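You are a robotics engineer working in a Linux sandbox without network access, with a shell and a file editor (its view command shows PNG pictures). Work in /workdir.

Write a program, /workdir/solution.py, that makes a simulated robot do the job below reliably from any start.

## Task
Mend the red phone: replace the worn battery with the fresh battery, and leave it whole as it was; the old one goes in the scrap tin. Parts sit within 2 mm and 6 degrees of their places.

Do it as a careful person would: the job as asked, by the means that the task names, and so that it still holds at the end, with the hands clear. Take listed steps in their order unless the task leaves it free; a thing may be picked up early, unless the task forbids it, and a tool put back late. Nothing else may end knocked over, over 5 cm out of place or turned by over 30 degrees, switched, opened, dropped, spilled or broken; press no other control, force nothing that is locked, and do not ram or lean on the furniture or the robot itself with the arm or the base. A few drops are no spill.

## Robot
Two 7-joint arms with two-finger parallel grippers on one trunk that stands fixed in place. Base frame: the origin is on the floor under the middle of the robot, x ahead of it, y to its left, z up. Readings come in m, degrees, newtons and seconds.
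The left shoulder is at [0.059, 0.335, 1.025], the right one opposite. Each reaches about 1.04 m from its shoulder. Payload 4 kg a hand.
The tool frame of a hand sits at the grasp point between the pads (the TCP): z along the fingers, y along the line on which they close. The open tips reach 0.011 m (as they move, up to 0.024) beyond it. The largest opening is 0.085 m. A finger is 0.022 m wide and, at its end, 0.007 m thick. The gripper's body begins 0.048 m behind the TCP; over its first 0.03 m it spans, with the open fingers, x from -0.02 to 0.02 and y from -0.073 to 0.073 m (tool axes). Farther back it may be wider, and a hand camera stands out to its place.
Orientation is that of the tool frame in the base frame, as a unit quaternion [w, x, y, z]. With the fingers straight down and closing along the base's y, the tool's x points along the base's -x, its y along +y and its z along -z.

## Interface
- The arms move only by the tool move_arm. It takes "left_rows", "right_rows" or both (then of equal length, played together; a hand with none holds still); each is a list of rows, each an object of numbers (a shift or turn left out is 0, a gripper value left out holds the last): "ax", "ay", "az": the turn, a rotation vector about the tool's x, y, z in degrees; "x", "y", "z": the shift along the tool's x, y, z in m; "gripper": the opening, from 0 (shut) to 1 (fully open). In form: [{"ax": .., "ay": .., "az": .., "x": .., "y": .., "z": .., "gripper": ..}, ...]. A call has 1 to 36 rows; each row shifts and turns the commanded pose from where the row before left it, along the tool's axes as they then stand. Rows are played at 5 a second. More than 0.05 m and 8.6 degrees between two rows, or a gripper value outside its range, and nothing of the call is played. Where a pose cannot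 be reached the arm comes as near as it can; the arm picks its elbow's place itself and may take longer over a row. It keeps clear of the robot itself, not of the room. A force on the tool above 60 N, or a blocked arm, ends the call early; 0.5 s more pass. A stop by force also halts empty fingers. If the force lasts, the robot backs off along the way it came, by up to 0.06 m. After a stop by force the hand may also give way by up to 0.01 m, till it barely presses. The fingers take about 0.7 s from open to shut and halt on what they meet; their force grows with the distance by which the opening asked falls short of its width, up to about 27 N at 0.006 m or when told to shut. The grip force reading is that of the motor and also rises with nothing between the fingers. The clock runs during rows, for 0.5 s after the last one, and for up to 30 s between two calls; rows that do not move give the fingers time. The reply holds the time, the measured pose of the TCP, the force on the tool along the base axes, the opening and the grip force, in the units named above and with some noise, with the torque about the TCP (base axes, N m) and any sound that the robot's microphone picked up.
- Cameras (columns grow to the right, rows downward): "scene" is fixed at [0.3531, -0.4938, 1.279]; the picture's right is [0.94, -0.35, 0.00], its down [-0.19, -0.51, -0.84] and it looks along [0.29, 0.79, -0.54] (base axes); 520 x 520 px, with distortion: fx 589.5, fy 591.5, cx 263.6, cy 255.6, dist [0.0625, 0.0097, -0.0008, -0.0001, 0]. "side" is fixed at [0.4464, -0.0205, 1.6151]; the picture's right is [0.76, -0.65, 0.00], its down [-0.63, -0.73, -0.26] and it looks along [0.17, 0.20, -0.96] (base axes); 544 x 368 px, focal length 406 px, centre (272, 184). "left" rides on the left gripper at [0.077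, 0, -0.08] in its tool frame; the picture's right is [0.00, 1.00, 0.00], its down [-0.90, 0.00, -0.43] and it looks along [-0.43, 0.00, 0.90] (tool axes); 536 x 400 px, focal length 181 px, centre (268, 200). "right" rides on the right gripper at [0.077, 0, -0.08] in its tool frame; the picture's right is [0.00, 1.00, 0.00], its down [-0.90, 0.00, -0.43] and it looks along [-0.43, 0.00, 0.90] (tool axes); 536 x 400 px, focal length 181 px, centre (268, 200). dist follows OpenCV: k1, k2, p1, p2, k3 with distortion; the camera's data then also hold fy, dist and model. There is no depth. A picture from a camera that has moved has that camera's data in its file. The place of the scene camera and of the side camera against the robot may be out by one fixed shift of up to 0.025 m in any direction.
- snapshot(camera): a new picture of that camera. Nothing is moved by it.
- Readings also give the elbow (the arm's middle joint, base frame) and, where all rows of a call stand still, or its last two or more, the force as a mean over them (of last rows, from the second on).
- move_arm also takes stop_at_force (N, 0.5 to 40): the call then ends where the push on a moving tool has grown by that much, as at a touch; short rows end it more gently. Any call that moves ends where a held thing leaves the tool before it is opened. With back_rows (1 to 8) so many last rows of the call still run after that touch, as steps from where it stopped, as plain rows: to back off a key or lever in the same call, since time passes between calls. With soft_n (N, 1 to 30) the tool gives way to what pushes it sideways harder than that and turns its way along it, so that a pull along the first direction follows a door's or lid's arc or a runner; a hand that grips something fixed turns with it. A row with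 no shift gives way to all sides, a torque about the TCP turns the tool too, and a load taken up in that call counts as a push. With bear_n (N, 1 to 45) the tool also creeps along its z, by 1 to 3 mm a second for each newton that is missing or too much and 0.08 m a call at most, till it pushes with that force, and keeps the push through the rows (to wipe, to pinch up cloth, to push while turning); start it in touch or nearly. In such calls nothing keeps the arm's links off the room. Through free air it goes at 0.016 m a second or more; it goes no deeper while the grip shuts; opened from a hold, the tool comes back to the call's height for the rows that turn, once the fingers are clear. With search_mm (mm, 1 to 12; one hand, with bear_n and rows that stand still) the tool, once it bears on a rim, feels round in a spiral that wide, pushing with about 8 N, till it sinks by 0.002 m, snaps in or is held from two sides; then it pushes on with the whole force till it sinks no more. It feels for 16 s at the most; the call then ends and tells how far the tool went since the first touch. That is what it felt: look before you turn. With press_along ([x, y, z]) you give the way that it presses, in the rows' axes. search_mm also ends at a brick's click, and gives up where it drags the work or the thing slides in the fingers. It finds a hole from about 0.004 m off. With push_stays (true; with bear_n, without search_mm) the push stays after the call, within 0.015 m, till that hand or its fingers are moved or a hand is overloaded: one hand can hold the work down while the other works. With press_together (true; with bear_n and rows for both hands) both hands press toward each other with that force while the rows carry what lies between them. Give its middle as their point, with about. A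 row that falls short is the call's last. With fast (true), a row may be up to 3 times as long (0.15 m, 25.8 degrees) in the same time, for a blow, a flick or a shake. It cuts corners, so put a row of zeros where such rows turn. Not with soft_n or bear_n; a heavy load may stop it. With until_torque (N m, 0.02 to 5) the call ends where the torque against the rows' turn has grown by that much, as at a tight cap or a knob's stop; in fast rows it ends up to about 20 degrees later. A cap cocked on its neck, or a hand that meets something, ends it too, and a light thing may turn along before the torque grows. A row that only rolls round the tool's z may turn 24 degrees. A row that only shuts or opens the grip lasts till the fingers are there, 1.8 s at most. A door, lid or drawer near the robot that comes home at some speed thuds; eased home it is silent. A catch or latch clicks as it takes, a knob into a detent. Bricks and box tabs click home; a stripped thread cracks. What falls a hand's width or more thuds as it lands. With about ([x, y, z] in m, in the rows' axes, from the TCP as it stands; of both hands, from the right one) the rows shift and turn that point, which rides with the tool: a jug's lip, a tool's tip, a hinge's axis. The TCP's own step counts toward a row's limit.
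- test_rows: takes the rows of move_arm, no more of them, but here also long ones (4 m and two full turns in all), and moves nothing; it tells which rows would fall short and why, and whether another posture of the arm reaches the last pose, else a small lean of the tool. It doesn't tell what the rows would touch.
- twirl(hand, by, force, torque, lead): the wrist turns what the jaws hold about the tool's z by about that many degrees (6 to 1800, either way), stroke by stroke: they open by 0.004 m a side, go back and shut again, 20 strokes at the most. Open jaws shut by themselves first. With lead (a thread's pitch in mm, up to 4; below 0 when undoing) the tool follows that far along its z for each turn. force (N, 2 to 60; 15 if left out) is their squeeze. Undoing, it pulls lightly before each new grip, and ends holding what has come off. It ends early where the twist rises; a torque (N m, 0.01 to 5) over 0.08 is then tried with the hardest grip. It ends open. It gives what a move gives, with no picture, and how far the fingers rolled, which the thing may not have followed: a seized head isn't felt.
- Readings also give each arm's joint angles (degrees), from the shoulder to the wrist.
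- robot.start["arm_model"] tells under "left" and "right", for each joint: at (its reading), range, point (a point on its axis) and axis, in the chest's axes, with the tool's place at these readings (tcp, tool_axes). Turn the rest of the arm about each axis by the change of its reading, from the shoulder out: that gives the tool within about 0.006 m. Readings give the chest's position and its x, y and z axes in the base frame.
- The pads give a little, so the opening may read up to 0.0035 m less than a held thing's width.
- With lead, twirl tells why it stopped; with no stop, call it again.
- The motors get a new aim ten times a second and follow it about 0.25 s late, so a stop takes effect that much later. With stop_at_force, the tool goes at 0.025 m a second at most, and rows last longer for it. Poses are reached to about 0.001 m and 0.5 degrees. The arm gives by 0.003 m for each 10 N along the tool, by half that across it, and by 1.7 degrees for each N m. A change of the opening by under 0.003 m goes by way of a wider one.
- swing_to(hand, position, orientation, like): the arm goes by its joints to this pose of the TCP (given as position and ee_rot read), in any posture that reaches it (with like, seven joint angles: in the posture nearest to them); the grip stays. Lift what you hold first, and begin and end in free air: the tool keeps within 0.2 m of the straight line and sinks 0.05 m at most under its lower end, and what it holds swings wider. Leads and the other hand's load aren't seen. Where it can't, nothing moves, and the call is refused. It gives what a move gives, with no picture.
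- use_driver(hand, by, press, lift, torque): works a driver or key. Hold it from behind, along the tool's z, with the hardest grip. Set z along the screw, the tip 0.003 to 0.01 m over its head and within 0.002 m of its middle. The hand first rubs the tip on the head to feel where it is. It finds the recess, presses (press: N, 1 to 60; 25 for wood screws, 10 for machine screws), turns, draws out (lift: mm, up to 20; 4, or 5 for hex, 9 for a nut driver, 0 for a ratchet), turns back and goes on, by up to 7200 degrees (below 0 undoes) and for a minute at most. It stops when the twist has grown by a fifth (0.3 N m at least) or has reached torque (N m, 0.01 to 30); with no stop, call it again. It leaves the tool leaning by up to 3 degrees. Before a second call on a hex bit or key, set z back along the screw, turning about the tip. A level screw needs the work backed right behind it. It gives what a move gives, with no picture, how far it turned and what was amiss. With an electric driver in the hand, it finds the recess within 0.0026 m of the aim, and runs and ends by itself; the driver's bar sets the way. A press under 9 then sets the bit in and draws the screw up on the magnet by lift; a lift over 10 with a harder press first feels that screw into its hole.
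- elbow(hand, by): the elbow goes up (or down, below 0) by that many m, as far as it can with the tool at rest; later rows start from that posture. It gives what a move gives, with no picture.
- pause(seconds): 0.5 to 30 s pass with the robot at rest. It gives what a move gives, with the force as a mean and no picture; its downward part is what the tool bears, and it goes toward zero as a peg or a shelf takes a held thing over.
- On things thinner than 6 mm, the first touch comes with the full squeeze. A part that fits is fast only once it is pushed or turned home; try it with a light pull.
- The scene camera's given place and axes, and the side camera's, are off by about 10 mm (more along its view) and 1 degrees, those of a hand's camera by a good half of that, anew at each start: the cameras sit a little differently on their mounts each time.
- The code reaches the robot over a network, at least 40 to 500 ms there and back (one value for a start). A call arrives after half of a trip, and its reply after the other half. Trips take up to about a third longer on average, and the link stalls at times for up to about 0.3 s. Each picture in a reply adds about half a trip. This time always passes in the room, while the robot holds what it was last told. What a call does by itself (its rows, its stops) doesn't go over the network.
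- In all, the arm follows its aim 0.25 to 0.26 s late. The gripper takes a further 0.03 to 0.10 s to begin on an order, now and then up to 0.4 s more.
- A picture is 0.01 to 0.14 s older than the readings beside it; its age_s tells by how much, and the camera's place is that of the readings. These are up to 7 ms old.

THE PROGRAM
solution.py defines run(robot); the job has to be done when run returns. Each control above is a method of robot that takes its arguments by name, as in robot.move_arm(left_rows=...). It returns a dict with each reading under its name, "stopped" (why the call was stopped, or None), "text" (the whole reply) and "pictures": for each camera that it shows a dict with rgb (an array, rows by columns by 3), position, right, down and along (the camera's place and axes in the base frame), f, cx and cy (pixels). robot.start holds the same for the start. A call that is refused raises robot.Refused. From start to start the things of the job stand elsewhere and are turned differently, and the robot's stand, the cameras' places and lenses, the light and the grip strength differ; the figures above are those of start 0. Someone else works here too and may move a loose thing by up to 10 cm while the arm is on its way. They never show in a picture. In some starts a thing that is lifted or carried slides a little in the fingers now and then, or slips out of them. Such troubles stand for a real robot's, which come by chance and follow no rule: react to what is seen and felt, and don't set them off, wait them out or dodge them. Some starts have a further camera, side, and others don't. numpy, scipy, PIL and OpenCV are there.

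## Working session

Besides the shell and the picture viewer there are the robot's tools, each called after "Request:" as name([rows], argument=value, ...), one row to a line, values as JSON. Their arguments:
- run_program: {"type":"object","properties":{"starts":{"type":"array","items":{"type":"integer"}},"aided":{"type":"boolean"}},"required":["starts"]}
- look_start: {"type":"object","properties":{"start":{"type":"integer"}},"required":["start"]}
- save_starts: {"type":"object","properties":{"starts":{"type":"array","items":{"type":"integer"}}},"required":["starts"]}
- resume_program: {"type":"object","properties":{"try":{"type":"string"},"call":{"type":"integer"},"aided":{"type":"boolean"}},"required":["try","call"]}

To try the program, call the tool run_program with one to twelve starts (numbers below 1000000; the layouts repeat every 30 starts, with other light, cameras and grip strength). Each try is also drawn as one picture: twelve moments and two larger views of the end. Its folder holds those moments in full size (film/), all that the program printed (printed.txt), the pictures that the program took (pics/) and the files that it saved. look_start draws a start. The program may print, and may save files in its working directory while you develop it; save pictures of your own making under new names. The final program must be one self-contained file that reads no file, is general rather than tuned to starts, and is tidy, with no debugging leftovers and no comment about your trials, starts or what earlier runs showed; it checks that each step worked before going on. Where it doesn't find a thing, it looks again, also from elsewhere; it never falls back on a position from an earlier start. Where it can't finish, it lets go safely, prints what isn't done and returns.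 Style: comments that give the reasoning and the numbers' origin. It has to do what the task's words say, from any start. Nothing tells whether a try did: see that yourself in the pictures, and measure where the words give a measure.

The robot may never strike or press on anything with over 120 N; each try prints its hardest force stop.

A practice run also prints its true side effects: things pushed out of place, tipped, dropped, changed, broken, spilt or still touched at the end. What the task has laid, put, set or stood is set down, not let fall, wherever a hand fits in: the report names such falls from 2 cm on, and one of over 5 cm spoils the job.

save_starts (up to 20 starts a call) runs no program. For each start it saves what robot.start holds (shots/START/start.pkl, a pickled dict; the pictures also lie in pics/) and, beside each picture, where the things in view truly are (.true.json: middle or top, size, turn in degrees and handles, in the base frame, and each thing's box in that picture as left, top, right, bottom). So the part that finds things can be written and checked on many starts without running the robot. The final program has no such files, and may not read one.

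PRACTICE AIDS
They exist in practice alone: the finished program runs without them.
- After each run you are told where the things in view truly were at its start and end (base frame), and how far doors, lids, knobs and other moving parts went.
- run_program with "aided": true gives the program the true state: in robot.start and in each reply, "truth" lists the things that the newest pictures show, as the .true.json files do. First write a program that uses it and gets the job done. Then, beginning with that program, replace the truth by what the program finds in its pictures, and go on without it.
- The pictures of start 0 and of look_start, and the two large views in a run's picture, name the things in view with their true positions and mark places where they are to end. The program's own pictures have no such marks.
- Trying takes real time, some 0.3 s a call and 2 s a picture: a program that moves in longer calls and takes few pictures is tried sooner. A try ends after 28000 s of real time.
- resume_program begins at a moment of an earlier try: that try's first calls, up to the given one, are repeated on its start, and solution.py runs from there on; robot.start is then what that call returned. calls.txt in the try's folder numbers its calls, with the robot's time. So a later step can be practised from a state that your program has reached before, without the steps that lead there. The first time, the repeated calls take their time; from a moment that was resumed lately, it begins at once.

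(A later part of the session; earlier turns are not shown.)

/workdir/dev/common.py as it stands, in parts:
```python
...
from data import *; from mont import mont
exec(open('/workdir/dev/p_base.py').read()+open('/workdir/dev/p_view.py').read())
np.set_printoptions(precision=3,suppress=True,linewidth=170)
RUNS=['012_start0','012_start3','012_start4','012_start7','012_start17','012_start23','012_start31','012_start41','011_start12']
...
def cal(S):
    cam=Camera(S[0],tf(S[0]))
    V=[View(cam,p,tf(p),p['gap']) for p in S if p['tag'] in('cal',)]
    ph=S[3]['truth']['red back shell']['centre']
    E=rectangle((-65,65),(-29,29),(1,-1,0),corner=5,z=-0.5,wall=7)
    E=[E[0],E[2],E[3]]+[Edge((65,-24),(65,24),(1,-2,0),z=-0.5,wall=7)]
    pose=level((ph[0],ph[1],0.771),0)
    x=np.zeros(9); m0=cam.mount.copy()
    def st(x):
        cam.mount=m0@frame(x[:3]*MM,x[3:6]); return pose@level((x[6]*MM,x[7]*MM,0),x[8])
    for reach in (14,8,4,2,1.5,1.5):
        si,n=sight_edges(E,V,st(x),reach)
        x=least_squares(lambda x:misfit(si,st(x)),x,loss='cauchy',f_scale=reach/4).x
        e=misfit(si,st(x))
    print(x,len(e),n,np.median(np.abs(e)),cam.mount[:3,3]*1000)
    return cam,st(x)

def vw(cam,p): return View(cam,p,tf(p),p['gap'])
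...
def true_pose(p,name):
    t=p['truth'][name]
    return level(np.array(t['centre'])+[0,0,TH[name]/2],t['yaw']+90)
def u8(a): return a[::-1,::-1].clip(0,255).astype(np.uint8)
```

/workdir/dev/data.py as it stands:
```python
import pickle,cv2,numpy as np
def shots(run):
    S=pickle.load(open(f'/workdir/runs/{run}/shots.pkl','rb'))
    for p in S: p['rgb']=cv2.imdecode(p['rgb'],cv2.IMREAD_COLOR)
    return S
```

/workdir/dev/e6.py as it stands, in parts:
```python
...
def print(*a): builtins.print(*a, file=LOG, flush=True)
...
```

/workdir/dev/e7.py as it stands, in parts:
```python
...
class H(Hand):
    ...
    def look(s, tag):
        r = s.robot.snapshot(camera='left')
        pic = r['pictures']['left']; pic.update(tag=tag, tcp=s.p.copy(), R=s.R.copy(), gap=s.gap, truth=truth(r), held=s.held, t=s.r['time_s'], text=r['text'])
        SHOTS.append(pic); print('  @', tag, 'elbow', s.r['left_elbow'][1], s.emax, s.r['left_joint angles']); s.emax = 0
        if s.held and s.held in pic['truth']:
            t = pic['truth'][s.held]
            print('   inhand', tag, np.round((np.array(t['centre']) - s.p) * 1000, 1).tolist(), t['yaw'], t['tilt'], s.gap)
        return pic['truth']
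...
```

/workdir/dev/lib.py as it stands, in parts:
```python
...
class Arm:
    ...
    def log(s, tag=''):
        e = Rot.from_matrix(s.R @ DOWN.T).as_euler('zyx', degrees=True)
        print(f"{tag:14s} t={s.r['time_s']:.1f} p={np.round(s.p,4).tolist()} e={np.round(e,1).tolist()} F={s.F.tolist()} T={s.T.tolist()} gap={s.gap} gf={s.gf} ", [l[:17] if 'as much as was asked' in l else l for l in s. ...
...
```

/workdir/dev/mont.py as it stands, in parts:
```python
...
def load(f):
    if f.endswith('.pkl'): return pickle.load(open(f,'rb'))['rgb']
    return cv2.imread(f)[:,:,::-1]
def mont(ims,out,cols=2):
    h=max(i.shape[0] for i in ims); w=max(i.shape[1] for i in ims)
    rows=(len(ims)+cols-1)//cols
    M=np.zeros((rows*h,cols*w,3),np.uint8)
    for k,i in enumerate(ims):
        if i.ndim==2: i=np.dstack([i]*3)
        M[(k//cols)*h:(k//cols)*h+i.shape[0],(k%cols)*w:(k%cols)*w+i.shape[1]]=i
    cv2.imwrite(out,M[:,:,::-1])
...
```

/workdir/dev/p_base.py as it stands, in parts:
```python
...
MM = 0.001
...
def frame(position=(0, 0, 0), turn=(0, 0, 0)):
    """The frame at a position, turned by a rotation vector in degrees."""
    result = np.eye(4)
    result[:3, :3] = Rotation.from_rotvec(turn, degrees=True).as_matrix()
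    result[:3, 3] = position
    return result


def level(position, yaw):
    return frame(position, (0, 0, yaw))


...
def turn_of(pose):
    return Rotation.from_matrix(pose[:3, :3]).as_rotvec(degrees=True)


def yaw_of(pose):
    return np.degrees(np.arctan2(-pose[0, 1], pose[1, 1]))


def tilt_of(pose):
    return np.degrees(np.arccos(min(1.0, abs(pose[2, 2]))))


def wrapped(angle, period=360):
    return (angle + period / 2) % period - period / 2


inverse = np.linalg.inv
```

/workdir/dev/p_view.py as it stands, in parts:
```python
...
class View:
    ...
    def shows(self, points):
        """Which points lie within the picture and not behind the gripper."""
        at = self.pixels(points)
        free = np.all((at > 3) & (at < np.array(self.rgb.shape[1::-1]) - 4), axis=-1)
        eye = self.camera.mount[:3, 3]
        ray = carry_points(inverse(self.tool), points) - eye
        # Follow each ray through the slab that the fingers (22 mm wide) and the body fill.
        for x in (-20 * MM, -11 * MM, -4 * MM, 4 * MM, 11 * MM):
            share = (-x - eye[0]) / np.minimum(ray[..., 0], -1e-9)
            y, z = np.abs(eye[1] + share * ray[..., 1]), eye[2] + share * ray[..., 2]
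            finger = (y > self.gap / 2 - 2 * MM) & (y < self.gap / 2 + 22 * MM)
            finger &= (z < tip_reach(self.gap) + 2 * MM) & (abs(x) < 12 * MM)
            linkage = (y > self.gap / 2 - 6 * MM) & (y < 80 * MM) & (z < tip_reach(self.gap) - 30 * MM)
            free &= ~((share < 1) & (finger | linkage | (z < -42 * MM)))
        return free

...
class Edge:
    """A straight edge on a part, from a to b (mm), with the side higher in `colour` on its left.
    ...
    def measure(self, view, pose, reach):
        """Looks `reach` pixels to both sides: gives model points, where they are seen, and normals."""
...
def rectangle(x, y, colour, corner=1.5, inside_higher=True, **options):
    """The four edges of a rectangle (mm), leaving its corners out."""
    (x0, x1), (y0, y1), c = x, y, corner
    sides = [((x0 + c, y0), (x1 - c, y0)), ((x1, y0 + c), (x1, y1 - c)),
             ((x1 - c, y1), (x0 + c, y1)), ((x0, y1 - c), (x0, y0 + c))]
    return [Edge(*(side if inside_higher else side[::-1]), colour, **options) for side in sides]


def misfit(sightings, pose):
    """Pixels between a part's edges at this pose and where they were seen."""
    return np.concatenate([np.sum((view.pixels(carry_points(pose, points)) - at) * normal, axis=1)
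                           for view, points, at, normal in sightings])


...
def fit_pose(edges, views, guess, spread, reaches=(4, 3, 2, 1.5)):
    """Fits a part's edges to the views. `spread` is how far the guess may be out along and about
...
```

View /tmp/a.png

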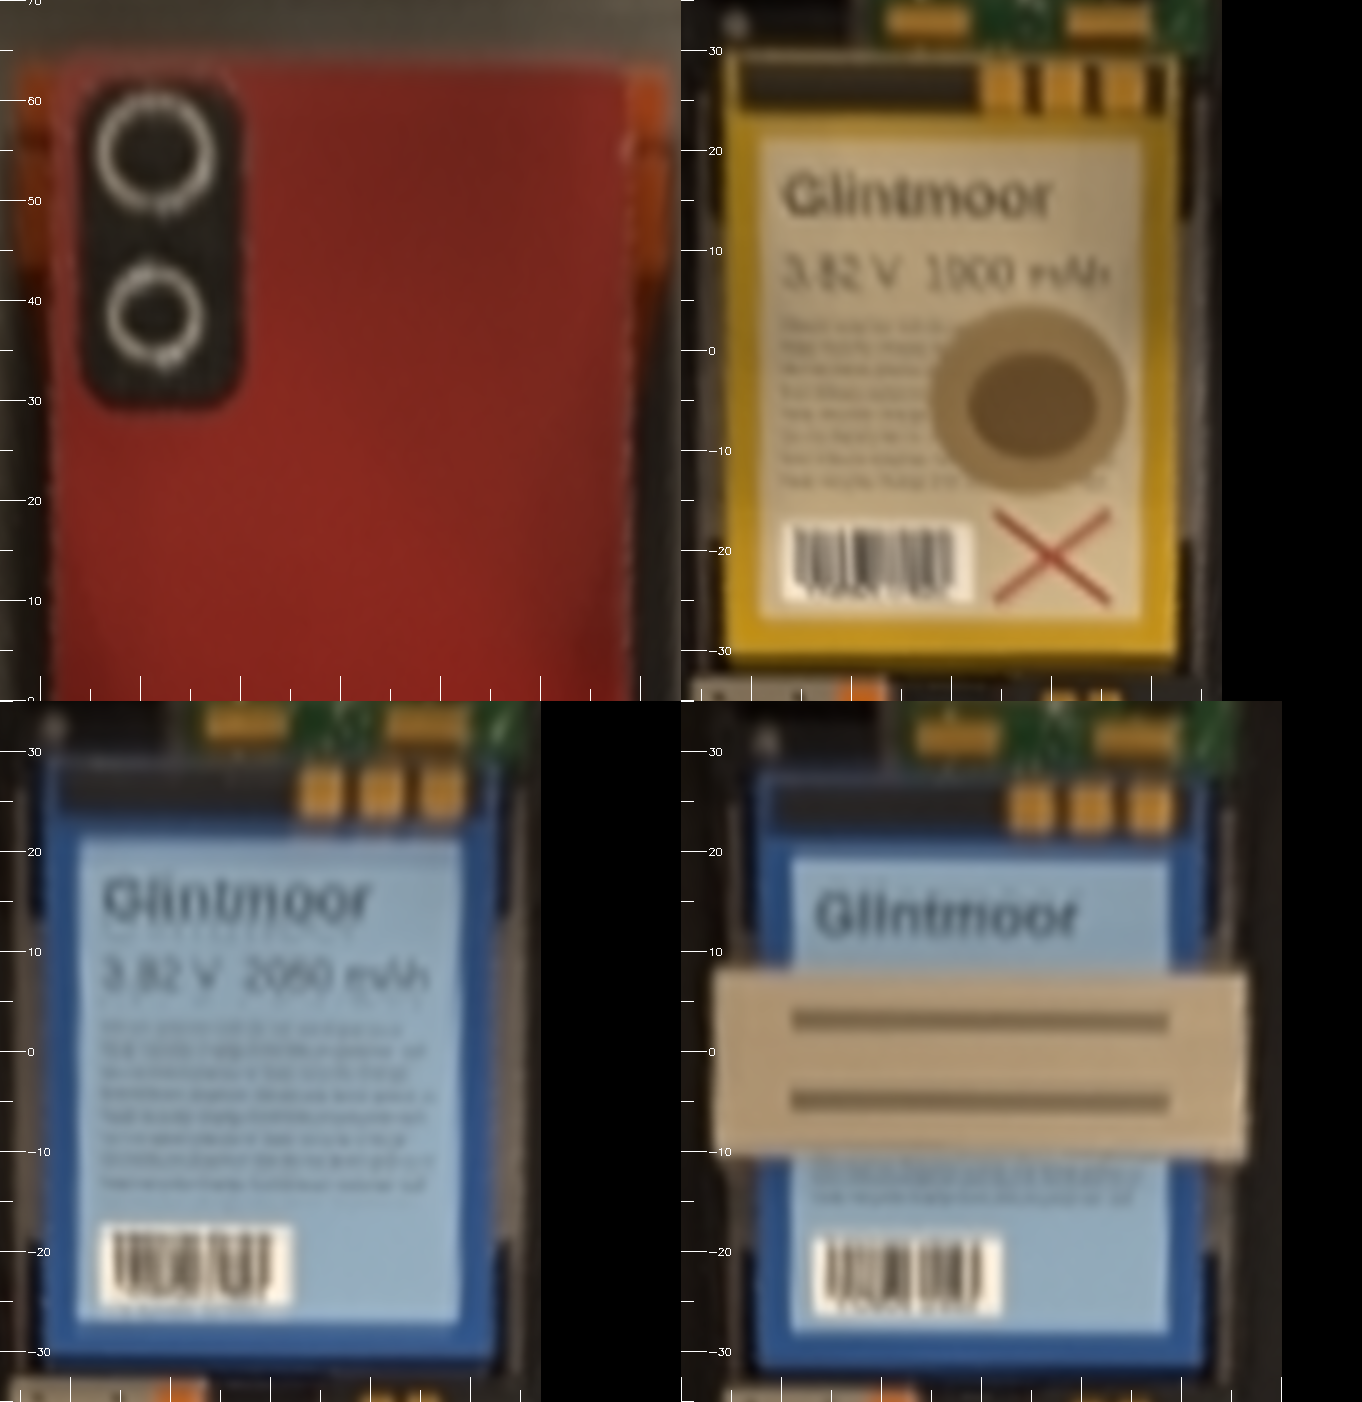

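```bash
cd /workdir; python3 - <<'E'
s=open('dev/p_view.py').read()
s=s.replace("finger = (y > self.gap / 2 - 2 * MM)","finger = (y > self.gap / 2 + 1 * MM)")
open('dev/p_view.py','w').write(s)
E
cat > dev/p_parts.py <<'E'


def features(rgb):
    """Two hues and the brightness, as logarithms: a lamp's strength and tint only shift them."""
    r, g, b = np.moveaxis(np.log(np.maximum(rgb, 0) + 12), -1, 0)
    return np.dstack([r - g, (r + g) / 2 - b, (r + g + b) / 5]).astype(np.float32)


class Look:
    """How a flat thing looks from above: rectangles (x range, y range in mm, colour) painted in turn."""

    def __init__(self, patches, cell, margin, ground=(90, 84, 72)):
        self.patches, self.cell, self.margin, self.ground = patches, cell * MM, margin * MM, ground
        self.half_size = np.array([patches[0][0][1], patches[0][1][1]]) * MM

    def painted(self, margin):
        count = np.round((self.half_size + margin) / self.cell).astype(int)
        x, y = (np.arange(-n, n + 1) * self.cell / MM for n in count)
        image = np.tile(np.float32(self.ground), (len(x), len(y), 1))
        for xs, ys, colour in self.patches:
            cover = [np.clip((np.minimum(at - low, high - at)) * MM / self.cell + 0.5, 0, 1)
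                     for at, (low, high) in ((x, xs), (y, ys))]
            image += np.outer(*cover)[..., None] * (np.float32(colour) - image)
        return features(cv2.GaussianBlur(image, (0, 0), 0.6))

    def likeness(self, view, pose):
        """The correlation of the picture with the thing's face at this pose, its rim left out."""
        rgb, _, seen = view.plan(pose, self.half_size - self.cell, self.cell)
        if seen.mean() < 0.5:
            return 0.0
        a, b = (image[seen] - image[seen].mean(axis=0) for image in (features(rgb), self.painted(-self.cell)))
        return float(np.sum(a * b) / np.sqrt(np.sum(a * a) * np.sum(b * b) + 1e-9))

    def candidates(self, view, centre, radius, headings, count=4):
        """The best-matching level poses round a centre, best first, each with its score."""
        template = self.painted(self.margin)
        span = np.ceil((radius + np.hypot(*(self.half_size + self.margin))) / self.cell) * self.cell
        rgb, _, seen = view.plan(frame(centre), (span, span), self.cell)
        if seen.sum() < template[..., 0].size / 2:
            return []
        plan = features(rgb)
        plan[~seen] = np.median(plan[seen], axis=0)
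        # Faint grain keeps the correlation from rising on a blank surface.
        plan += np.random.default_rng(0).normal(0, 0.02, plan.shape).astype(np.float32)
        middle, steps = (len(plan) - 1) / 2, int(radius / self.cell)
        size = np.array(template.shape[:2]) + 2 * steps
        best, best_heading = np.full((2, 2 * steps + 1, 2 * steps + 1), -1, np.float32)
        for heading in headings:
            warp = cv2.getRotationMatrix2D((middle, middle), -heading, 1)
            warp[:, 2] += (size[::-1] - 1) / 2 - middle
            score = cv2.matchTemplate(cv2.warpAffine(plan, warp, size[::-1].tolist()), template, cv2.TM_CCOEFF_NORMED)
            back = cv2.getRotationMatrix2D((steps, steps), heading, 1)
            score = cv2.warpAffine(score, back, score.shape)
            best_heading[score > best] = heading
            best = np.maximum(best, score)
        found = []
        for _ in range(count):
            row, column = np.unravel_index(np.argmax(best), best.shape)
            offset = np.array([row - steps, column - steps, 0]) * self.cell
            found.append((float(best[row, column]), level(centre + offset, best_heading[row, column])))
            cv2.circle(best, (int(column), int(row)), int(10 * MM / self.cell), -1, -1)
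        return found


class Part:
    """A part of the phone: its length, width and thickness (mm), its look and its sharp edges."""

    def __init__(self, name, size, look, edges, period=360):
        self.name, self.look, self.edges, self.period = name, look, edges, period
        self.length, self.width, self.thickness = np.array(size) * MM


def battery(name, wrapper, label, label_colour, marks=()):
    """Both batteries carry a label, a bar code and, at their top end, a dark strip with contacts."""
    patches = [((-30, 30), (-22.5, 22.5), wrapper), ((-27, 21.3), (-19.1, 19.1), label),
               ((23.7, 29), (-21, 21), (38, 33, 28)), ((23.7, 28.5), (-19, -3), (110, 80, 40)),
               ((-25.3, -17.2), (-2.2, 16.8), (150, 140, 125)), *marks]
    return Part(name, (60, 45, 4.5), Look(patches, cell=1.5, margin=0),
                rectangle((-27, 21.3), (-19.1, 19.1), label_colour))


RED, REDNESS, BEIGE = (110, 30, 22), (1, -1.5, 0), (1.5, 0, -1)
SHELL = Part(
    "back shell", (130, 58, 7.5),
    Look([((-65, 65), (-29, 29), RED), ((29, 62), (9.7, 26), (45, 40, 34))], cell=2.5, margin=8),
    rectangle((-65, 64.5), (-29, 29), REDNESS, corner=5, z=-0.5, wall=7))
STRAP = Part(
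    "strap", (18, 53, 5.5),
    Look([((-9, 9), (-26.5, 26.5), (135, 115, 89))]
         + [((x - 0.7, x + 0.7), (-19, 19), (65, 52, 38)) for x in (-4, 4)], cell=1, margin=2),
    rectangle((-9, 9), (-26.5, 26.5), BEIGE)
    + [Edge((x, -17), (x, 17), (1, 1, 0), line=True) for x in (-4, 4)], period=180)
WORN = battery("worn battery", (150, 112, 25), (145, 125, 90), (0, 0, 1),
               marks=[((-13, 3), (-16, 0), (95, 72, 40))])
FRESH = battery("fresh battery", (40, 65, 105), (112, 132, 146), (1, 0.5, 0))
E
cat >> dev/common.py <<'E'
exec(open('/workdir/dev/p_parts.py').read())
PARTS={'red back shell':SHELL,'battery strap':STRAP,'worn battery':WORN,'fresh battery':FRESH}
import io,contextlib,time
def qcal(S):
    with contextlib.redirect_stdout(io.StringIO()): return cal(S)
def err(pose,ref,period=360):
    return np.r_[(pose[:3,3]-ref[:3,3])*1000,wrapped(yaw_of(pose)-yaw_of(ref),period),tilt_of(pose)]
E
cat > /tmp/a.py <<'E'
exec(open('/workdir/dev/common.py').read())
for r in RUNS[:7]:
    S=shots(r); cam,sh=qcal(S); print(r)
    for p in S:
        w=p['tag'].split(' ',1)
        todo=[w[1]] if w[0] in('hover','laid') else (['red back shell','fresh battery'] if w[0]=='survey' else [])
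        for n in todo:
            if n not in p['truth']: continue
            P=PARTS[n]; T=true_pose(p,n); v=vw(cam,p); t0=time.time()
            c=P.look.candidates(v,T[:3,3]+[0.02,-0.03,0.003],0.13,np.arange(0,P.period,6))
            e=err(c[0][1],T,P.period)
            ok=np.hypot(*e[:2])<6 and abs(e[3])<8
            others=[s for s,q in c if np.linalg.norm(q[:2,3]-T[:2,3])>0.02]
            f,share=fit_pose(P.edges,[v],c[0][1],np.array([10,10,5,3,3,10.]),reaches=(6,4,3,2,1.5))
            print('  ' if ok else 'XX','%-22s %-14s'%(p['tag'][:22],n),'%.2f %.2f'%(c[0][0],max(others+[0])),err(f,T,P.period).round(1),'%.2f like %.2f'%(share,P.look.likeness(v,f)),'%.1fs'%(time.time()-t0)) if (r==RUNS[0] or not ok or share<0.7) else 0
E
python3 /tmp/a.py
```

```text
012_start0
   survey                 red back shell 0.83 0.00 [-2.4 -1.1  2.6  0.1  0.8] 0.91 like 0.74 1.0s
   survey                 fresh battery  0.76 0.57 [-1.6  1.7  3.9 -0.2  1.2] 1.00 like 0.88 1.5s
   survey                 red back shell 0.84 0.00 [-4.5  0.5  6.1  0.9  1.3] 0.90 like 0.78 0.9s
   survey                 fresh battery  0.77 0.59 [-1.2  0.2  3.   0.3  1.3] 1.00 like 0.88 1.4s
   hover red back shell   red back shell 0.88 0.63 [ 1.  -0.1 -2.6  0.3  1.9] 0.82 like 0.92 0.9s
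   laid red back shell    red back shell 0.96 0.69 [ 0.1  0.3 -1.  -0.2  1.3] 1.00 like 0.83 0.9s
XX hover battery strap    battery strap  0.39 0.39 [-58.4 -95.5  -5.8  83.5   1.4] 0.52 like -0.04 1.7s
   laid battery strap     battery strap  0.76 0.41 [ 0.4 -0.7  1.2 -0.   1.4] 1.00 like 0.86 1.7s
   hover worn battery     worn battery   0.83 0.38 [0.1 0.6 0.4 0.  0.6] 1.00 like 0.92 1.5s
   laid worn battery      worn battery   0.83 0.41 [-0.4  0.3  0.6 -0.2  1.1] 0.95 like 0.89 1.4s
   hover fresh battery    fresh battery  0.81 0.54 [-0.  -0.   1.   0.4  0.8] 1.00 like 0.94 1.5s
   hover battery strap    battery strap  0.79 0.46 [-0.2 -0.7  0.7  0.1  1. ] 1.00 like 0.89 1.5s
   hover red back shell   red back shell 0.96 0.68 [-0.1  0.2 -1.2 -0.   1.2] 1.00 like 0.84 1.0s
012_start3
XX survey                 fresh battery  0.53 0.53 [  -5.1 -134.9    0.7   11.     0.6] 0.68 like 0.31 1.5s
XX hover battery strap    battery strap  0.40 0.40 [-105.    28.6    3.1   -0.5    0.1] 0.33 like 0.07 1.4s
012_start4
XX survey                 red back shell 0.80 0.00 [-3.9 -2.5  1.8 -2.   1.7] 0.69 like 0.67 1.0s
XX survey                 fresh battery  0.46 0.46 [  24.8 -125.6    3.     7.5    0.2] 0.65 like 0.52 1.5s
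XX hover battery strap    battery strap  0.39 0.39 [  -6.  -135.1    3.7   89.6    0.5] 0.25 like -0.08 1.6s
012_start7
XX hover battery strap    battery strap  0.40 0.40 [-44.1 -96.8  -3.8  78.1   2.7] 0.44 like -0.06 1.6s
XX hover worn battery     worn battery   0.41 0.41 [ 26.4 -12.9  -6.3  -0.2   1.4] 0.73 like 0.42 1.6s
XX hover worn battery     worn battery   0.39 0.38 [  8.5 -20.1  16.6 -47.2   1.5] 0.75 like 0.38 1.6s
012_start17
XX survey                 fresh battery  0.53 0.53 [  -0.5 -140.3    1.7    1.5    0.4] 0.64 like 0.27 1.4s
XX hover battery strap    battery strap  0.38 0.38 [  19.  -127.     3.    89.2    0.1] 0.26 like -0.10 1.5s
012_start23
XX survey                 fresh battery  0.53 0.53 [114.8  83.7   2.7 -95.6   1.9] 0.51 like 0.39 1.4s
   hover red back shell   red back shell 0.87 0.63 [ 1.   0.1 -1.2  0.7  1.3] 0.69 like 0.92 1.2s
XX hover battery strap    battery strap  0.40 0.40 [ -28.4 -128.6    2.7  -89.5    0.3] 0.27 like -0.12 1.7s
012_start31
XX survey                 red back shell 0.81 0.00 [-5.6 -3.   3.1 -1.5  1. ] 0.89 like 0.77 1.1s
XX survey                 fresh battery  0.52 0.52 [85.1 92.   2.7 83.8  1.4] 0.52 like 0.34 1.5s
XX hover battery strap    battery strap  0.39 0.39 [  17.2 -121.7    6.5  -90.     2.7] 0.26 like -0.01 1.5s
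```

```bash
cd /workdir; cat > /tmp/a.py <<'E'
exec(open('/workdir/dev/common.py').read())
from collections import defaultdict
D=defaultdict(list); RES=defaultdict(list)
OFF={'red back shell':(0,0,0),'battery strap':(-0.007,0,-0.002),'worn battery':(-0.007,0,-0.003),'fresh battery':(-0.007,0,-0.003)}
for r in RUNS:
    if r=='012_start41': continue
    S=shots(r); cam,sh=qcal(S)
    for n,P in PARTS.items():
        seat=sh@frame(OFF[n])
        for kind in ('hover','near','gripped','in'):
            if n=='fresh battery' and kind!='in': continue
            ps=[p for p in S if p['tag']==kind+' '+n]
            if not ps: continue
            p=ps[0]; v=vw(cam,p)
            f,share=fit_pose(P.edges,[v],seat,np.array([5,5,.1,.1,.1,5.]))
            g,share2=fit_pose(P.edges,[v],seat,np.array([5,5,5,3,3,5.]))
            d=inverse(seat)@f; d2=inverse(seat)@g
            D[n,kind].append(np.r_[d[:2,3]*1000,turn_of(d)[2],d2[:3,3]*1000,turn_of(d2),share,P.look.likeness(v,f)])
            if kind in('near','in'):
              for k,E in enumerate(P.edges):
                pts,at,nm,tot=E.measure(v,f,2)
                if len(pts)>3:
                    e=misfit([(v,pts,at,nm)],f); e2=misfit([(v,pts+E.outward*MM,at,nm)],f)
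                    RES[n,kind,k].append(-np.median(e/(e2-e)))
for k,v in D.items():
    v=np.array(v); print(k,'\n   mean',v.mean(0).round(2),'\n   std ',v.std(0).round(2),v[:,-2:].min(0))
for n in PARTS:
  for kind in('near','in'):
    print(n,kind,['%.2f+-%.2f'%(np.mean(v),np.std(v)) for k,v in RES.items() if k[:2]==(n,kind)])
E
python3 /tmp/a.py
```

```text
('red back shell', 'hover') 
   mean [-0.1   0.43  0.18 -0.92  0.24 -0.58  1.05 -2.76  0.22  0.62  0.89] 
   std  [1.13 0.45 0.24 1.43 0.37 0.9  0.42 0.99 0.36 0.06 0.03] [0.518 0.827]
('red back shell', 'near') 
   mean [ 0.42 -0.15 -0.01  0.56 -0.11 -1.28  1.   -0.61 -0.05  0.64  0.85] 
   std  [0.19 0.35 0.36 0.26 0.21 0.62 0.71 0.72 0.28 0.05 0.03] [0.572 0.8  ]
('red back shell', 'gripped') 
   mean [ 0.37 -0.22  0.02  0.51 -0.16 -0.91  0.53 -0.38 -0.08  0.64  0.8 ] 
   std  [0.19 0.28 0.34 0.21 0.33 0.71 1.7  0.76 0.14 0.07 0.04] [0.568 0.755]
('red back shell', 'in') 
   mean [ 0.39 -0.18 -0.02  0.54 -0.19 -1.03  0.88 -0.23 -0.11  0.65  0.8 ] 
   std  [0.23 0.27 0.42 0.28 0.28 0.76 0.95 0.71 0.25 0.07 0.04] [0.561 0.751]
('battery strap', 'hover') 
   mean [-0.14 -0.03 -0.49 -1.19  0.08  1.83  0.1   0.42 -0.39  0.65  0.88] 
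   std  [0.21 0.21 0.28 0.43 0.17 0.68 0.24 0.83 0.32 0.06 0.05] [0.569 0.758]
('battery strap', 'near') 
   mean [-0.17 -0.07 -0.25 -1.15 -0.12  1.35  0.1  -0.2  -0.22  0.65  0.8 ] 
   std  [0.28 0.37 0.15 0.36 0.23 0.34 0.23 0.88 0.18 0.11 0.05] [0.538 0.7  ]
('battery strap', 'gripped') 
   mean [-0.11 -0.06 -0.35  0.21 -0.12 -0.41  0.05 -1.29 -0.36  0.69  0.56] 
   std  [0.32 0.22 0.19 0.25 0.23 0.52 0.15 0.67 0.31 0.11 0.1 ] [0.592 0.359]
('battery strap', 'in') 
   mean [-0.26 -0.12 -0.33 -0.06 -0.18 -0.37  0.05 -1.61 -0.26  0.9   0.54] 
   std  [0.32 0.25 0.35 0.25 0.22 0.51 0.22 1.   0.24 0.1  0.13] [0.674 0.271]
('worn battery', 'hover') 
   mean [ 0.11  0.08 -0.18 -0.02  0.04  0.44  0.85  0.24 -0.21  0.97  0.9 ] 
   std  [0.39 0.34 0.17 0.29 0.39 0.65 1.66 0.78 0.2  0.04 0.01] [0.906 0.877]
('worn battery', 'near') 
   mean [-0.06  0.05 -0.18 -0.14  0.02  0.24  0.43  0.07 -0.11  0.99  0.91] 
   std  [0.45 0.32 0.1  0.35 0.34 0.6  0.66 1.11 0.08 0.02 0.02] [0.943 0.888]
('worn battery', 'gripped') 
   mean [-0.08 -0.15 -0.1  -0.2  -0.16  0.16 -0.05  0.19 -0.12  1.    0.89] 
   std  [0.38 0.21 0.1  0.25 0.24 0.6  0.38 0.29 0.12 0.01 0.01] [0.962 0.879]
('fresh battery', 'in') 
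   mean [ 0.18 -0.09 -0.28  0.08 -0.17  0.12  0.51  0.2  -0.25  0.95  0.91] 
   std  [0.93 0.33 0.23 0.66 0.3  0.68 0.46 0.45 0.22 0.09 0.02] [0.739 0.878]
red back shell near ['-0.33+-0.25', '-0.19+-0.28', '-0.22+-0.23', '0.02+-0.09']
red back shell in ['-0.23+-0.25', '-0.05+-0.29', '-0.16+-0.17', '-0.01+-0.02']
battery strap near ['0.34+-0.17', '0.34+-0.26', '0.36+-0.30', '0.02+-0.08', '0.05+-0.03', '0.01+-0.09']
battery strap in ['-0.07+-0.07', '0.03+-0.11', '-0.16+-0.25', '0.39+-0.28', '0.06+-0.10', '0.10+-0.05']
worn battery near ['0.05+-0.11', '0.13+-0.74', '0.05+-0.10', '-0.05+-0.08']
worn battery in []
fresh battery near []
fresh battery in ['0.05+-0.17', '-0.04+-0.45', '-0.00+-0.06', '-0.03+-0.07']
```

```bash
cd /workdir; cat > /tmp/a.py <<'E'
exec(open('/workdir/dev/common.py').read())
OFF={'red back shell':(0,0,0),'battery strap':(-0.007,0,-0.002),'worn battery':(-0.007,0,-0.003),'fresh battery':(-0.007,0,-0.003)}
ims=[]
def draw(v,P,f,sc=3,box=(168,330,60,330)):
    im=cv2.resize(v.rgb,None,fx=sc,fy=sc,interpolation=cv2.INTER_CUBIC); im=(im*1.3).clip(0,255).astype(np.uint8)
    for E in P.edges:
        pts,at,nm,tot=E.measure(v,f,2)
        if not len(pts): continue
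        e=misfit([(v,pts,at,nm)],f)
        for a,ee in zip(at,e): cv2.circle(im,tuple(((a+.5)*sc).astype(int).tolist()),1,(0,255,0) if abs(ee)<0.7 else (255,0,255),-1)
    return im[20*sc:290*sc,190*sc:346*sc][::-1,::-1]
for r in RUNS:
    if r=='012_start41': continue
    S=shots(r); cam,sh=qcal(S); out=r
    for n,kind in (('worn battery','gripped'),('fresh battery','in'),('fresh battery','inserted')):
        P=PARTS[n]; seat=sh@frame(OFF[n])
        p=[p for p in S if p['tag']==kind+' '+n][0]; v=vw(cam,p)
        f,share=fit_pose(P.edges,[v],seat,np.array([5,5,.1,.1,.1,5.]))
        out+='  %s %.2f'%(err(f,seat)[[0,1,3]].round(2),share)
        if r in('012_start7','012_start23') and kind!='inserted': ims.append(draw(v,P,f,2))
    print(out)
    if r in('012_start7','012_start23'):
        for tag in('near red back shell','in red back shell'):
            p=[p for p in S if p['tag']==tag][0]; v=vw(cam,p)
            f,share=fit_pose(SHELL.edges,[v],sh,np.array([5,5,.1,.1,.1,5.])); ims.append(draw(v,SHELL,f,2))
mont(ims,'/tmp/a.png',4)
E
python3 /tmp/a.py
```

```text
012_start0  [0.5  0.21 0.01] 0.96  [-0.57  0.28  0.06] 1.00  [ 0.19  0.07 -0.02] 1.00
012_start3  [-0.3  -0.06 -0.17] 1.00  [-0.13 -0.17 -0.35] 1.00  [ 0.06  0.06 -0.52] 1.00
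012_start4  [ 0.38 -0.1  -0.05] 1.00  [ 2.51  0.3  -0.1 ] 0.74  [-0.19  0.14  0.01] 0.89
012_start7  [-0.75 -0.05 -0.3 ] 1.00  [-0.56 -0.26 -0.47] 0.84  [-0.08 -0.09 -0.67] 1.00
012_start17  [-0.18 -0.15 -0.13] 1.00  [ 0.03 -0.18 -0.05] 1.00  [-0.28 -0.07  0.08] 0.99
012_start23  [ 0.12 -0.29  0.02] 1.00  [ 0.36  0.04 -0.63] 1.00  [ 0.25 -0.02 -0.57] 1.00
012_start31  [-0.39 -0.57 -0.11] 1.00  [-0.42 -0.76 -0.18] 1.00  [-1.86  0.68 -0.14] 0.86
011_start12  [-0.05 -0.19 -0.04] 1.00  [ 0.16  0.05 -0.5 ] 1.00  [-0.95  0.36 -0.58] 0.97
```

View /tmp/a.png

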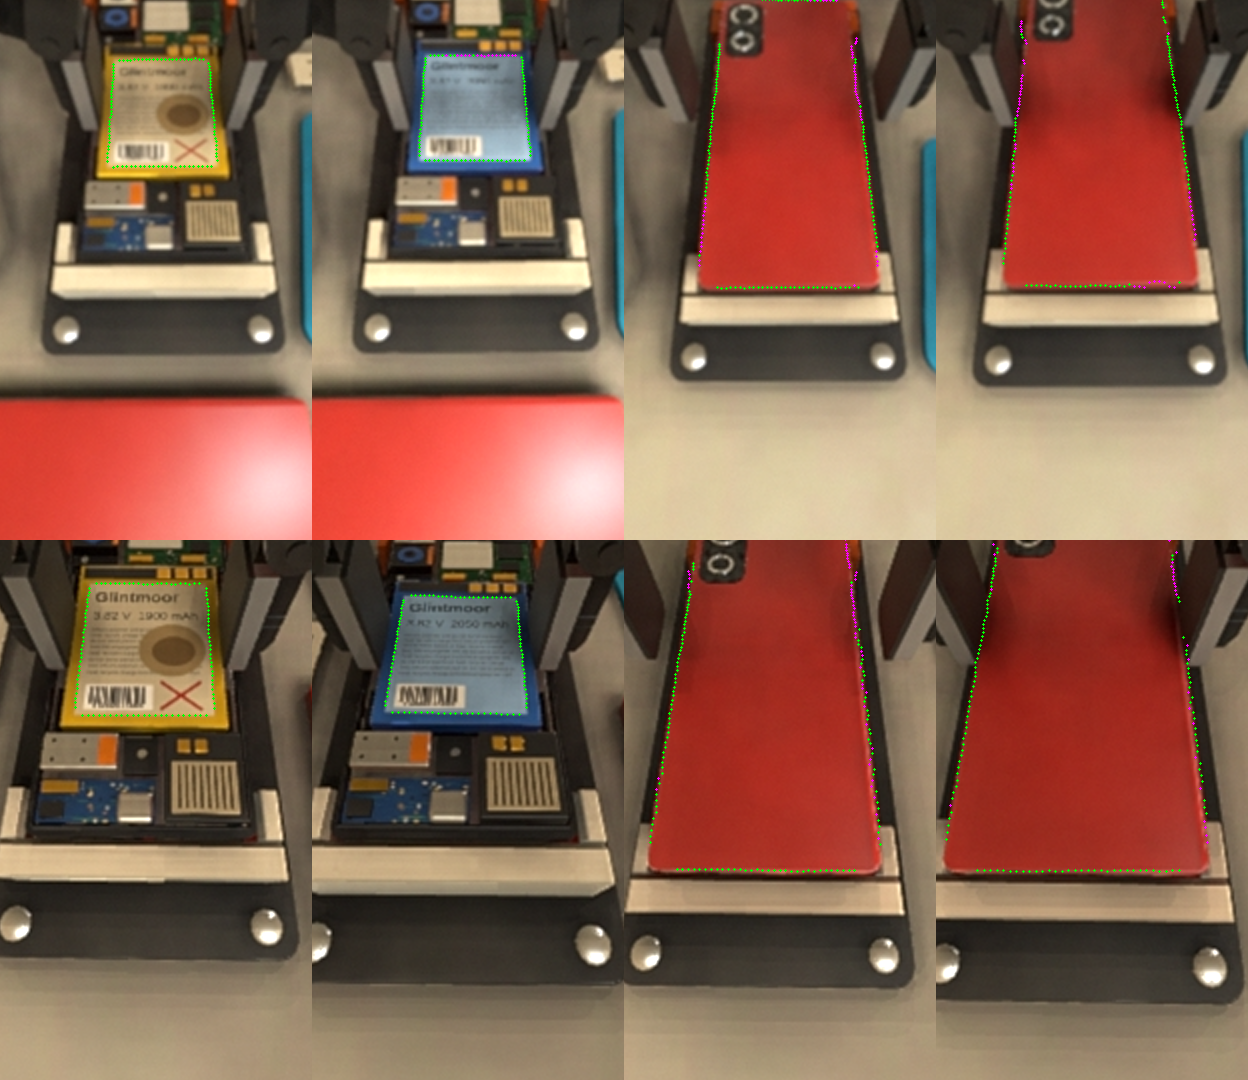

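```bash
cd /workdir; python3 - <<'E'
s=open('dev/p_parts.py').read()
a=s.index('RED, REDNESS'); b=s.index('WORN = ')
s=s[:a]+'''REDNESS, BEIGE = np.array([1, -1.1, 0]), (1.5, 0, -1)
SHELL = Part(
    "back shell", (130, 58, 7.5),
    Look([((-65, 65), (-29, 29), (110, 30, 22)), ((29, 62), (9.7, 26), (45, 40, 34))], cell=2.5, margin=8),
    [Edge(a, b, REDNESS, z=-0.5, wall=7)
     for a, b in (((-60, -28.8), (38, -28.8)), ((38, 28.8), (-60, 28.8)), ((-65, 24), (-65, -24)))]
    + [Edge((64.5, -24), (64.5, 6), (1, -2.5, 1), z=-0.5, wall=7)]
    + [Edge(a, b, -REDNESS, z=1, wall=1) for a, b in (((29, 23), (29, 13)), ((33, 9.7), (58, 9.7)))])
STRAP = Part(
    "strap", (18, 53, 5.5),
    Look([((-9, 9), (-26.5, 26.5), (135, 115, 89))]
         + [((x - 0.7, x + 0.7), (-19, 19), (65, 52, 38)) for x in (-4, 4)], cell=1, margin=0),
    rectangle((-9, 9), (-26.5, 26.5), BEIGE, wall=0.8)
    + [Edge((x, -17), (x, 17), (1, 1, 0), line=True) for x in (-4, 4)], period=180)
'''+s[b:]
open('dev/p_parts.py','w').write(s)
s=open('dev/common.py').read()
s=s.replace("    E=[E[0],E[2],E[3]]+[Edge((65,-24),(65,24),(1,-2,0),z=-0.5,wall=7)]","    E=SHELL.edges")
open('dev/common.py','w').write(s)
E
cat > dev/t_fine.py <<'E'
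exec(open('/workdir/dev/common.py').read())
from collections import defaultdict
D=defaultdict(list); RES=defaultdict(list); lab=[]
OFF={'red back shell':(0,0,0),'battery strap':(-0.007,0,-0.002),'worn battery':(-0.007,0,-0.003),'fresh battery':(-0.007,0,-0.003)}
for r in RUNS:
    if r=='012_start41': continue
    S=shots(r); cam,sh=cal(S)
    for p in S:
        if p['tag']=='cal':
            v=vw(cam,p)
            for k,E in enumerate(SHELL.edges):
                pts,at,nm,tot=E.measure(v,sh,2)
                if len(pts)>3:
                    e=misfit([(v,pts,at,nm)],sh); e2=misfit([(v,pts+E.outward*MM,at,nm)],sh)
                    RES['cal',k,pts[0,2]<E.points[0,2]].append(-np.median(e/(e2-e)))
        if p['tag']=='swung':
            t=p['truth']['scrap tin']; T=level((*t['centre'][:2],0.755),t['yaw']+90)@frame((-0.0625,0,0),(0,-90,0))
            a,_,m=vw(cam,p).plan(T,(0.025,0.06),0.0003); lab.append(u8(a*1.3))
    for n,P in PARTS.items():
        seat=sh@frame(OFF[n])
        for kind in ('near','gripped','in'):
            if 'worn' in n or 'fresh' in n: continue
            p=[p for p in S if p['tag']==kind+' '+n][0]; v=vw(cam,p)
            f,share=fit_pose(P.edges,[v],seat,np.array([5,5,.1,.1,.1,5.]))
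            g,share2=fit_pose(P.edges,[v],seat,np.array([5,5,5,3,3,5.]))
            d=inverse(seat)@f; d2=inverse(seat)@g
            D[n,kind].append(np.r_[d[:2,3]*1000,turn_of(d)[2],d2[:3,3]*1000,turn_of(d2),share,P.look.likeness(v,f)])
    p=[p for p in S if p['tag']=='hover battery strap']+[p for p in S if p['tag']=='laid battery strap']
    for q in p:
        c=STRAP.look.candidates(vw(cam,q),true_pose(q,'battery strap')[:3,3],0.1,np.arange(0,180,6))
        print('   ',['%.2f@%d'%(s,np.hypot(*err(x,true_pose(q,'battery strap'))[:2])) for s,x in c[:3]],end='')
    print()
for k,v in D.items():
    v=np.array(v); print(k,'\n   mean',v.mean(0).round(2),'\n   std ',v.std(0).round(2),v[:,-2:].min(0))
for k,v in sorted(RES.items()): print(k,len(v),'%.2f+-%.2f'%(np.mean(v),np.std(v)))
mont(lab,'/tmp/a.png',3)
E
python3 dev/t_fine.py
```

```text
[ 2.508 -3.954  1.926 -0.539 -0.599  0.515  0.531 -0.175 -0.032] 1221 1221 0.2501928127358514 [ 80.145   1.604 -76.36 ]
    ['0.57@1', '0.33@80', '0.32@104']    ['0.81@0', '0.43@11', '0.39@11']    ['0.81@0', '0.42@11', '0.39@11']
[ 1.309 -5.626  1.47   0.297 -0.279  0.746  0.302  0.09  -0.39 ] 1188 1222 0.1919332536291969 [ 80.337   1.004 -75.94 ]
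    ['0.60@1', '0.37@103', '0.29@100']    ['0.77@0', '0.41@11', '0.41@11']    ['0.78@0', '0.47@11', '0.40@11']
[-11.555   5.076 -20.665  -0.314  -0.166   0.756  -0.008  -0.302  -0.682] 1207 1221 0.19521454174660624 [ 79.146 -11.421 -94.611]
    ['0.71@0', '0.48@103', '0.28@53']    ['0.78@1', '0.35@77', '0.32@11']    ['0.64@1', '0.40@98', '0.32@90']
[  2.01   -1.951 -14.822  -0.309  -0.129   0.906   0.585   0.07   -0.478] 1177 1212 0.2806190653327897 [ 84.523   2.804 -90.051]
    ['0.48@0', '0.35@104', '0.30@76']    ['0.66@0', '0.35@10', '0.31@47']    ['0.65@0', '0.35@67', '0.30@10']
[ 3.486 -0.537  5.902 -0.169 -0.5    1.378  0.097 -0.308 -0.808] 1196 1219 0.16900463380107256 [ 74.752   4.395 -74.344]
    ['0.70@1', '0.39@106', '0.38@97']    ['0.76@1', '0.37@84', '0.35@11']    ['0.80@1', '0.37@12', '0.37@11']
[-4.649  3.362 12.54   0.152  0.599 -0.598  0.431  0.021  0.353] 1193 1223 0.25305407001560887 [ 69.169  -4.435 -69.921]
    ['0.71@0', '0.27@99', '0.26@51']    ['0.77@0', '0.37@11', '0.32@12']    ['0.68@0', '0.41@99', '0.33@12']
[-2.75   0.271 -4.13  -0.232  0.071  1.211  0.206 -0.256 -0.822] 1179 1219 0.19271888662678657 [ 78.837  -2.285 -83.65 ]
    ['0.61@1', '0.38@108', '0.34@94']    ['0.73@0', '0.40@11', '0.37@28']    ['0.70@0', '0.36@28', '0.34@11']
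[-5.002  0.372  3.508  0.633  0.762 -0.119  0.344 -0.051 -0.36 ] 1200 1221 0.2506981511636209 [ 76.153  -4.703 -76.396]
    ['0.55@0', '0.33@100', '0.25@74']    ['0.68@0', '0.30@98', '0.29@12']    ['0.64@1', '0.31@68', '0.28@105']
('red back shell', 'near') 
   mean [-0.01 -0.05 -0.    0.01 -0.08  0.09  0.22  0.44  0.03  0.96  0.86] 
   std  [0.15 0.13 0.08 0.15 0.13 0.25 0.19 0.17 0.09 0.01 0.02] [0.931 0.821]
('red back shell', 'gripped') 
   mean [ 0.01 -0.12 -0.02  0.03 -0.14 -0.02  0.2   0.28  0.01  0.9   0.81] 
   std  [0.19 0.08 0.07 0.18 0.08 0.25 0.5  0.16 0.1  0.04 0.03] [0.833 0.766]
('red back shell', 'in') 
   mean [ 0.07 -0.07 -0.04  0.1  -0.09 -0.03  0.08  0.28 -0.01  0.9   0.81] 
   std  [0.32 0.2  0.16 0.31 0.22 0.24 0.42 0.18 0.17 0.04 0.03] [0.843 0.765]
('battery strap', 'near') 
   mean [-0.42 -0.09 -0.15 -1.12 -0.1   1.01  0.07  0.6  -0.12  0.68  0.8 ] 
   std  [0.23 0.3  0.15 0.34 0.22 0.3  0.24 0.67 0.2  0.1  0.05] [0.562 0.702]
('battery strap', 'gripped') 
   mean [-0.29 -0.05 -0.28  0.34 -0.08 -0.81  0.07  0.25 -0.27  0.73  0.56] 
   std  [0.24 0.18 0.18 0.21 0.19 0.43 0.27 0.7  0.35 0.08 0.11] [0.625 0.352]
('battery strap', 'in') 
   mean [-0.47 -0.12 -0.19  0.14 -0.14 -0.76  0.03 -0.08 -0.21  0.97  0.54] 
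   std  [0.33 0.24 0.31 0.26 0.17 0.43 0.3  0.93 0.27 0.03 0.13] [0.914 0.268]
('cal', 0, np.False_) 21 0.28+-0.16
('cal', 0, np.True_) 27 -0.20+-0.39
('cal', 1, np.False_) 48 0.05+-0.25
('cal', 2, np.False_) 25 -0.05+-0.15
('cal', 2, np.True_) 23 -0.12+-0.30
('cal', 3, np.False_) 45 0.00+-0.45
('cal', 4, np.False_) 8 -0.33+-0.38
('cal', 4, np.True_) 40 0.04+-0.28
('cal', 5, np.True_) 48 0.01+-0.20
```

View /tmp/a.png

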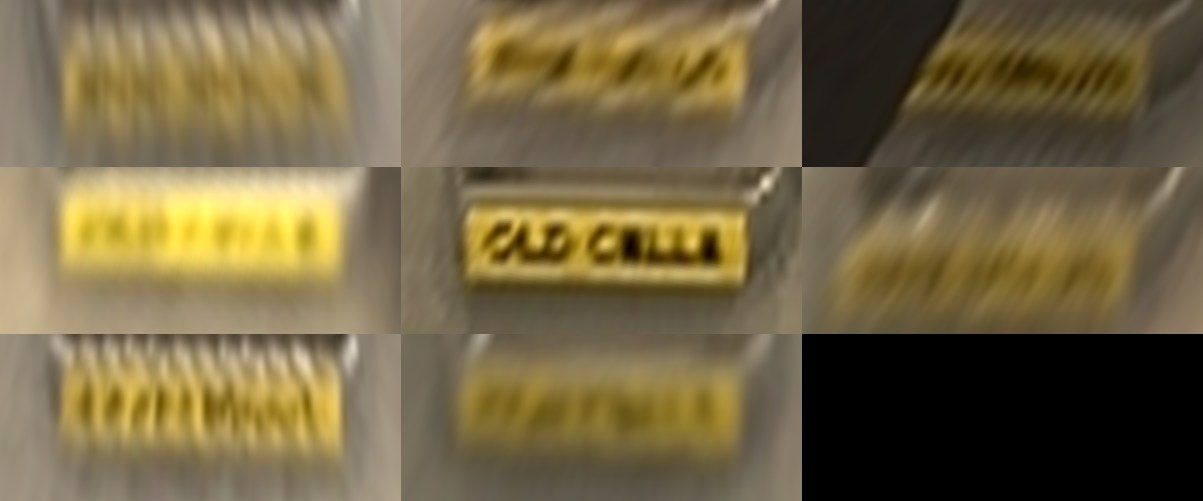

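```bash
cd /workdir; cat > /tmp/a.py <<'E'
import pickle,numpy as np,json,glob
np.set_printoptions(precision=3,suppress=True,linewidth=170)
A={}
for s in range(30):
    d=pickle.load(open(f'shots/{s}/start.pkl','rb'))
    for k in ('left_position','right_position','chest position','left_ee_rot','right_ee_rot','left_finger_gap','left_joint angles'):
        A.setdefault(k,[]).append(d[k])
for k,v in A.items(): print(k,np.min(v,0),np.max(v,0))
print(d.keys()); print(d['arm_model']['left'] if 0 else [ (j['point'],j['range']) for j in d['arm_model']['left']['joints']] if 'joints' in d['arm_model']['left'] else d['arm_model']['left'])
E
python3 /tmp/a.py; cat dev/p_view.py | sed -n 1,70p | grep -n "def shows" 
```

```text
left_position [0.412 0.205 0.982] [0.577 0.439 1.089]
right_position [ 0.373 -0.186  0.982] [ 0.538 -0.025  1.087]
chest position [-0.    -0.     1.024] [0.    0.    1.025]
left_ee_rot [ 0.    -0.001  1.    -0.001] [0.001 0.    1.    0.001]
right_ee_rot [ 0.    -0.001  1.    -0.001] [0.001 0.    1.    0.002]
left_finger_gap 0.0848 0.0855
left_joint angles [ -46.4   18.5  -78.5   71.9  -35.5   72.7 -162.8] [ 57.5  40.4  78.3  95.8  38.5  87.4 161.8]
dict_keys(['stopped', 'text', 'time_s', 'left_position', 'left_ee_rot', 'left_ft_force', 'left_ft_torque', 'left_finger_gap', 'left_gripper_force', 'left_joint angles', 'left_elbow', 'right_position', 'right_ee_rot', 'right_ft_force', 'right_ft_torque', 'right_finger_gap', 'right_gripper_force', 'right_joint angles', 'right_elbow', 'chest position', 'chest axes', 'pictures', 'arm_model'])
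{'at': [26.19, 24.95, 44.53, 82.73, -17.53, 79.43, -161.14], 'range': [[-175.0, 175.0], [-126.0, 126.0], [-175.0, 175.0], [2.0, 145.0], [-175.0, 175.0], [-117.0, 117.0], [-175.0, 175.0]], 'point': [[0.06, 0.33, -0.1284], [0.0624, 0.3348, 0.0], [0.1448, 0.3014, 0.1907], [0.2261, 0.2563, 0.3796], [0.4216, 0.3167, 0.3395], [0.5202, 0.3502, 0.32], [0.5203, 0.3499, 0.1526]], 'axis': [[0.0, 0.0, -1.0], [0.4414, 0.8973, 0.0], [0.3785, -0.1862, 0.9067], [-0.2559, 0.9203, 0.2958], [0.9303, 0.3176, -0.1836], [-0.3232, 0.9463, -0.0002], [0.0, -0.0002, -1.0]], 'slides': [False, False, False, False, False, False, False], 'tcp': [0.5203, 0.3499, 0.0105], 'tool_axes': [[-1.0, 0.0, 0.0], [0.0, 1.0, -0.0002], [0.0, -0.0002, -1.0]]}
38:    def shows(self, points):
```

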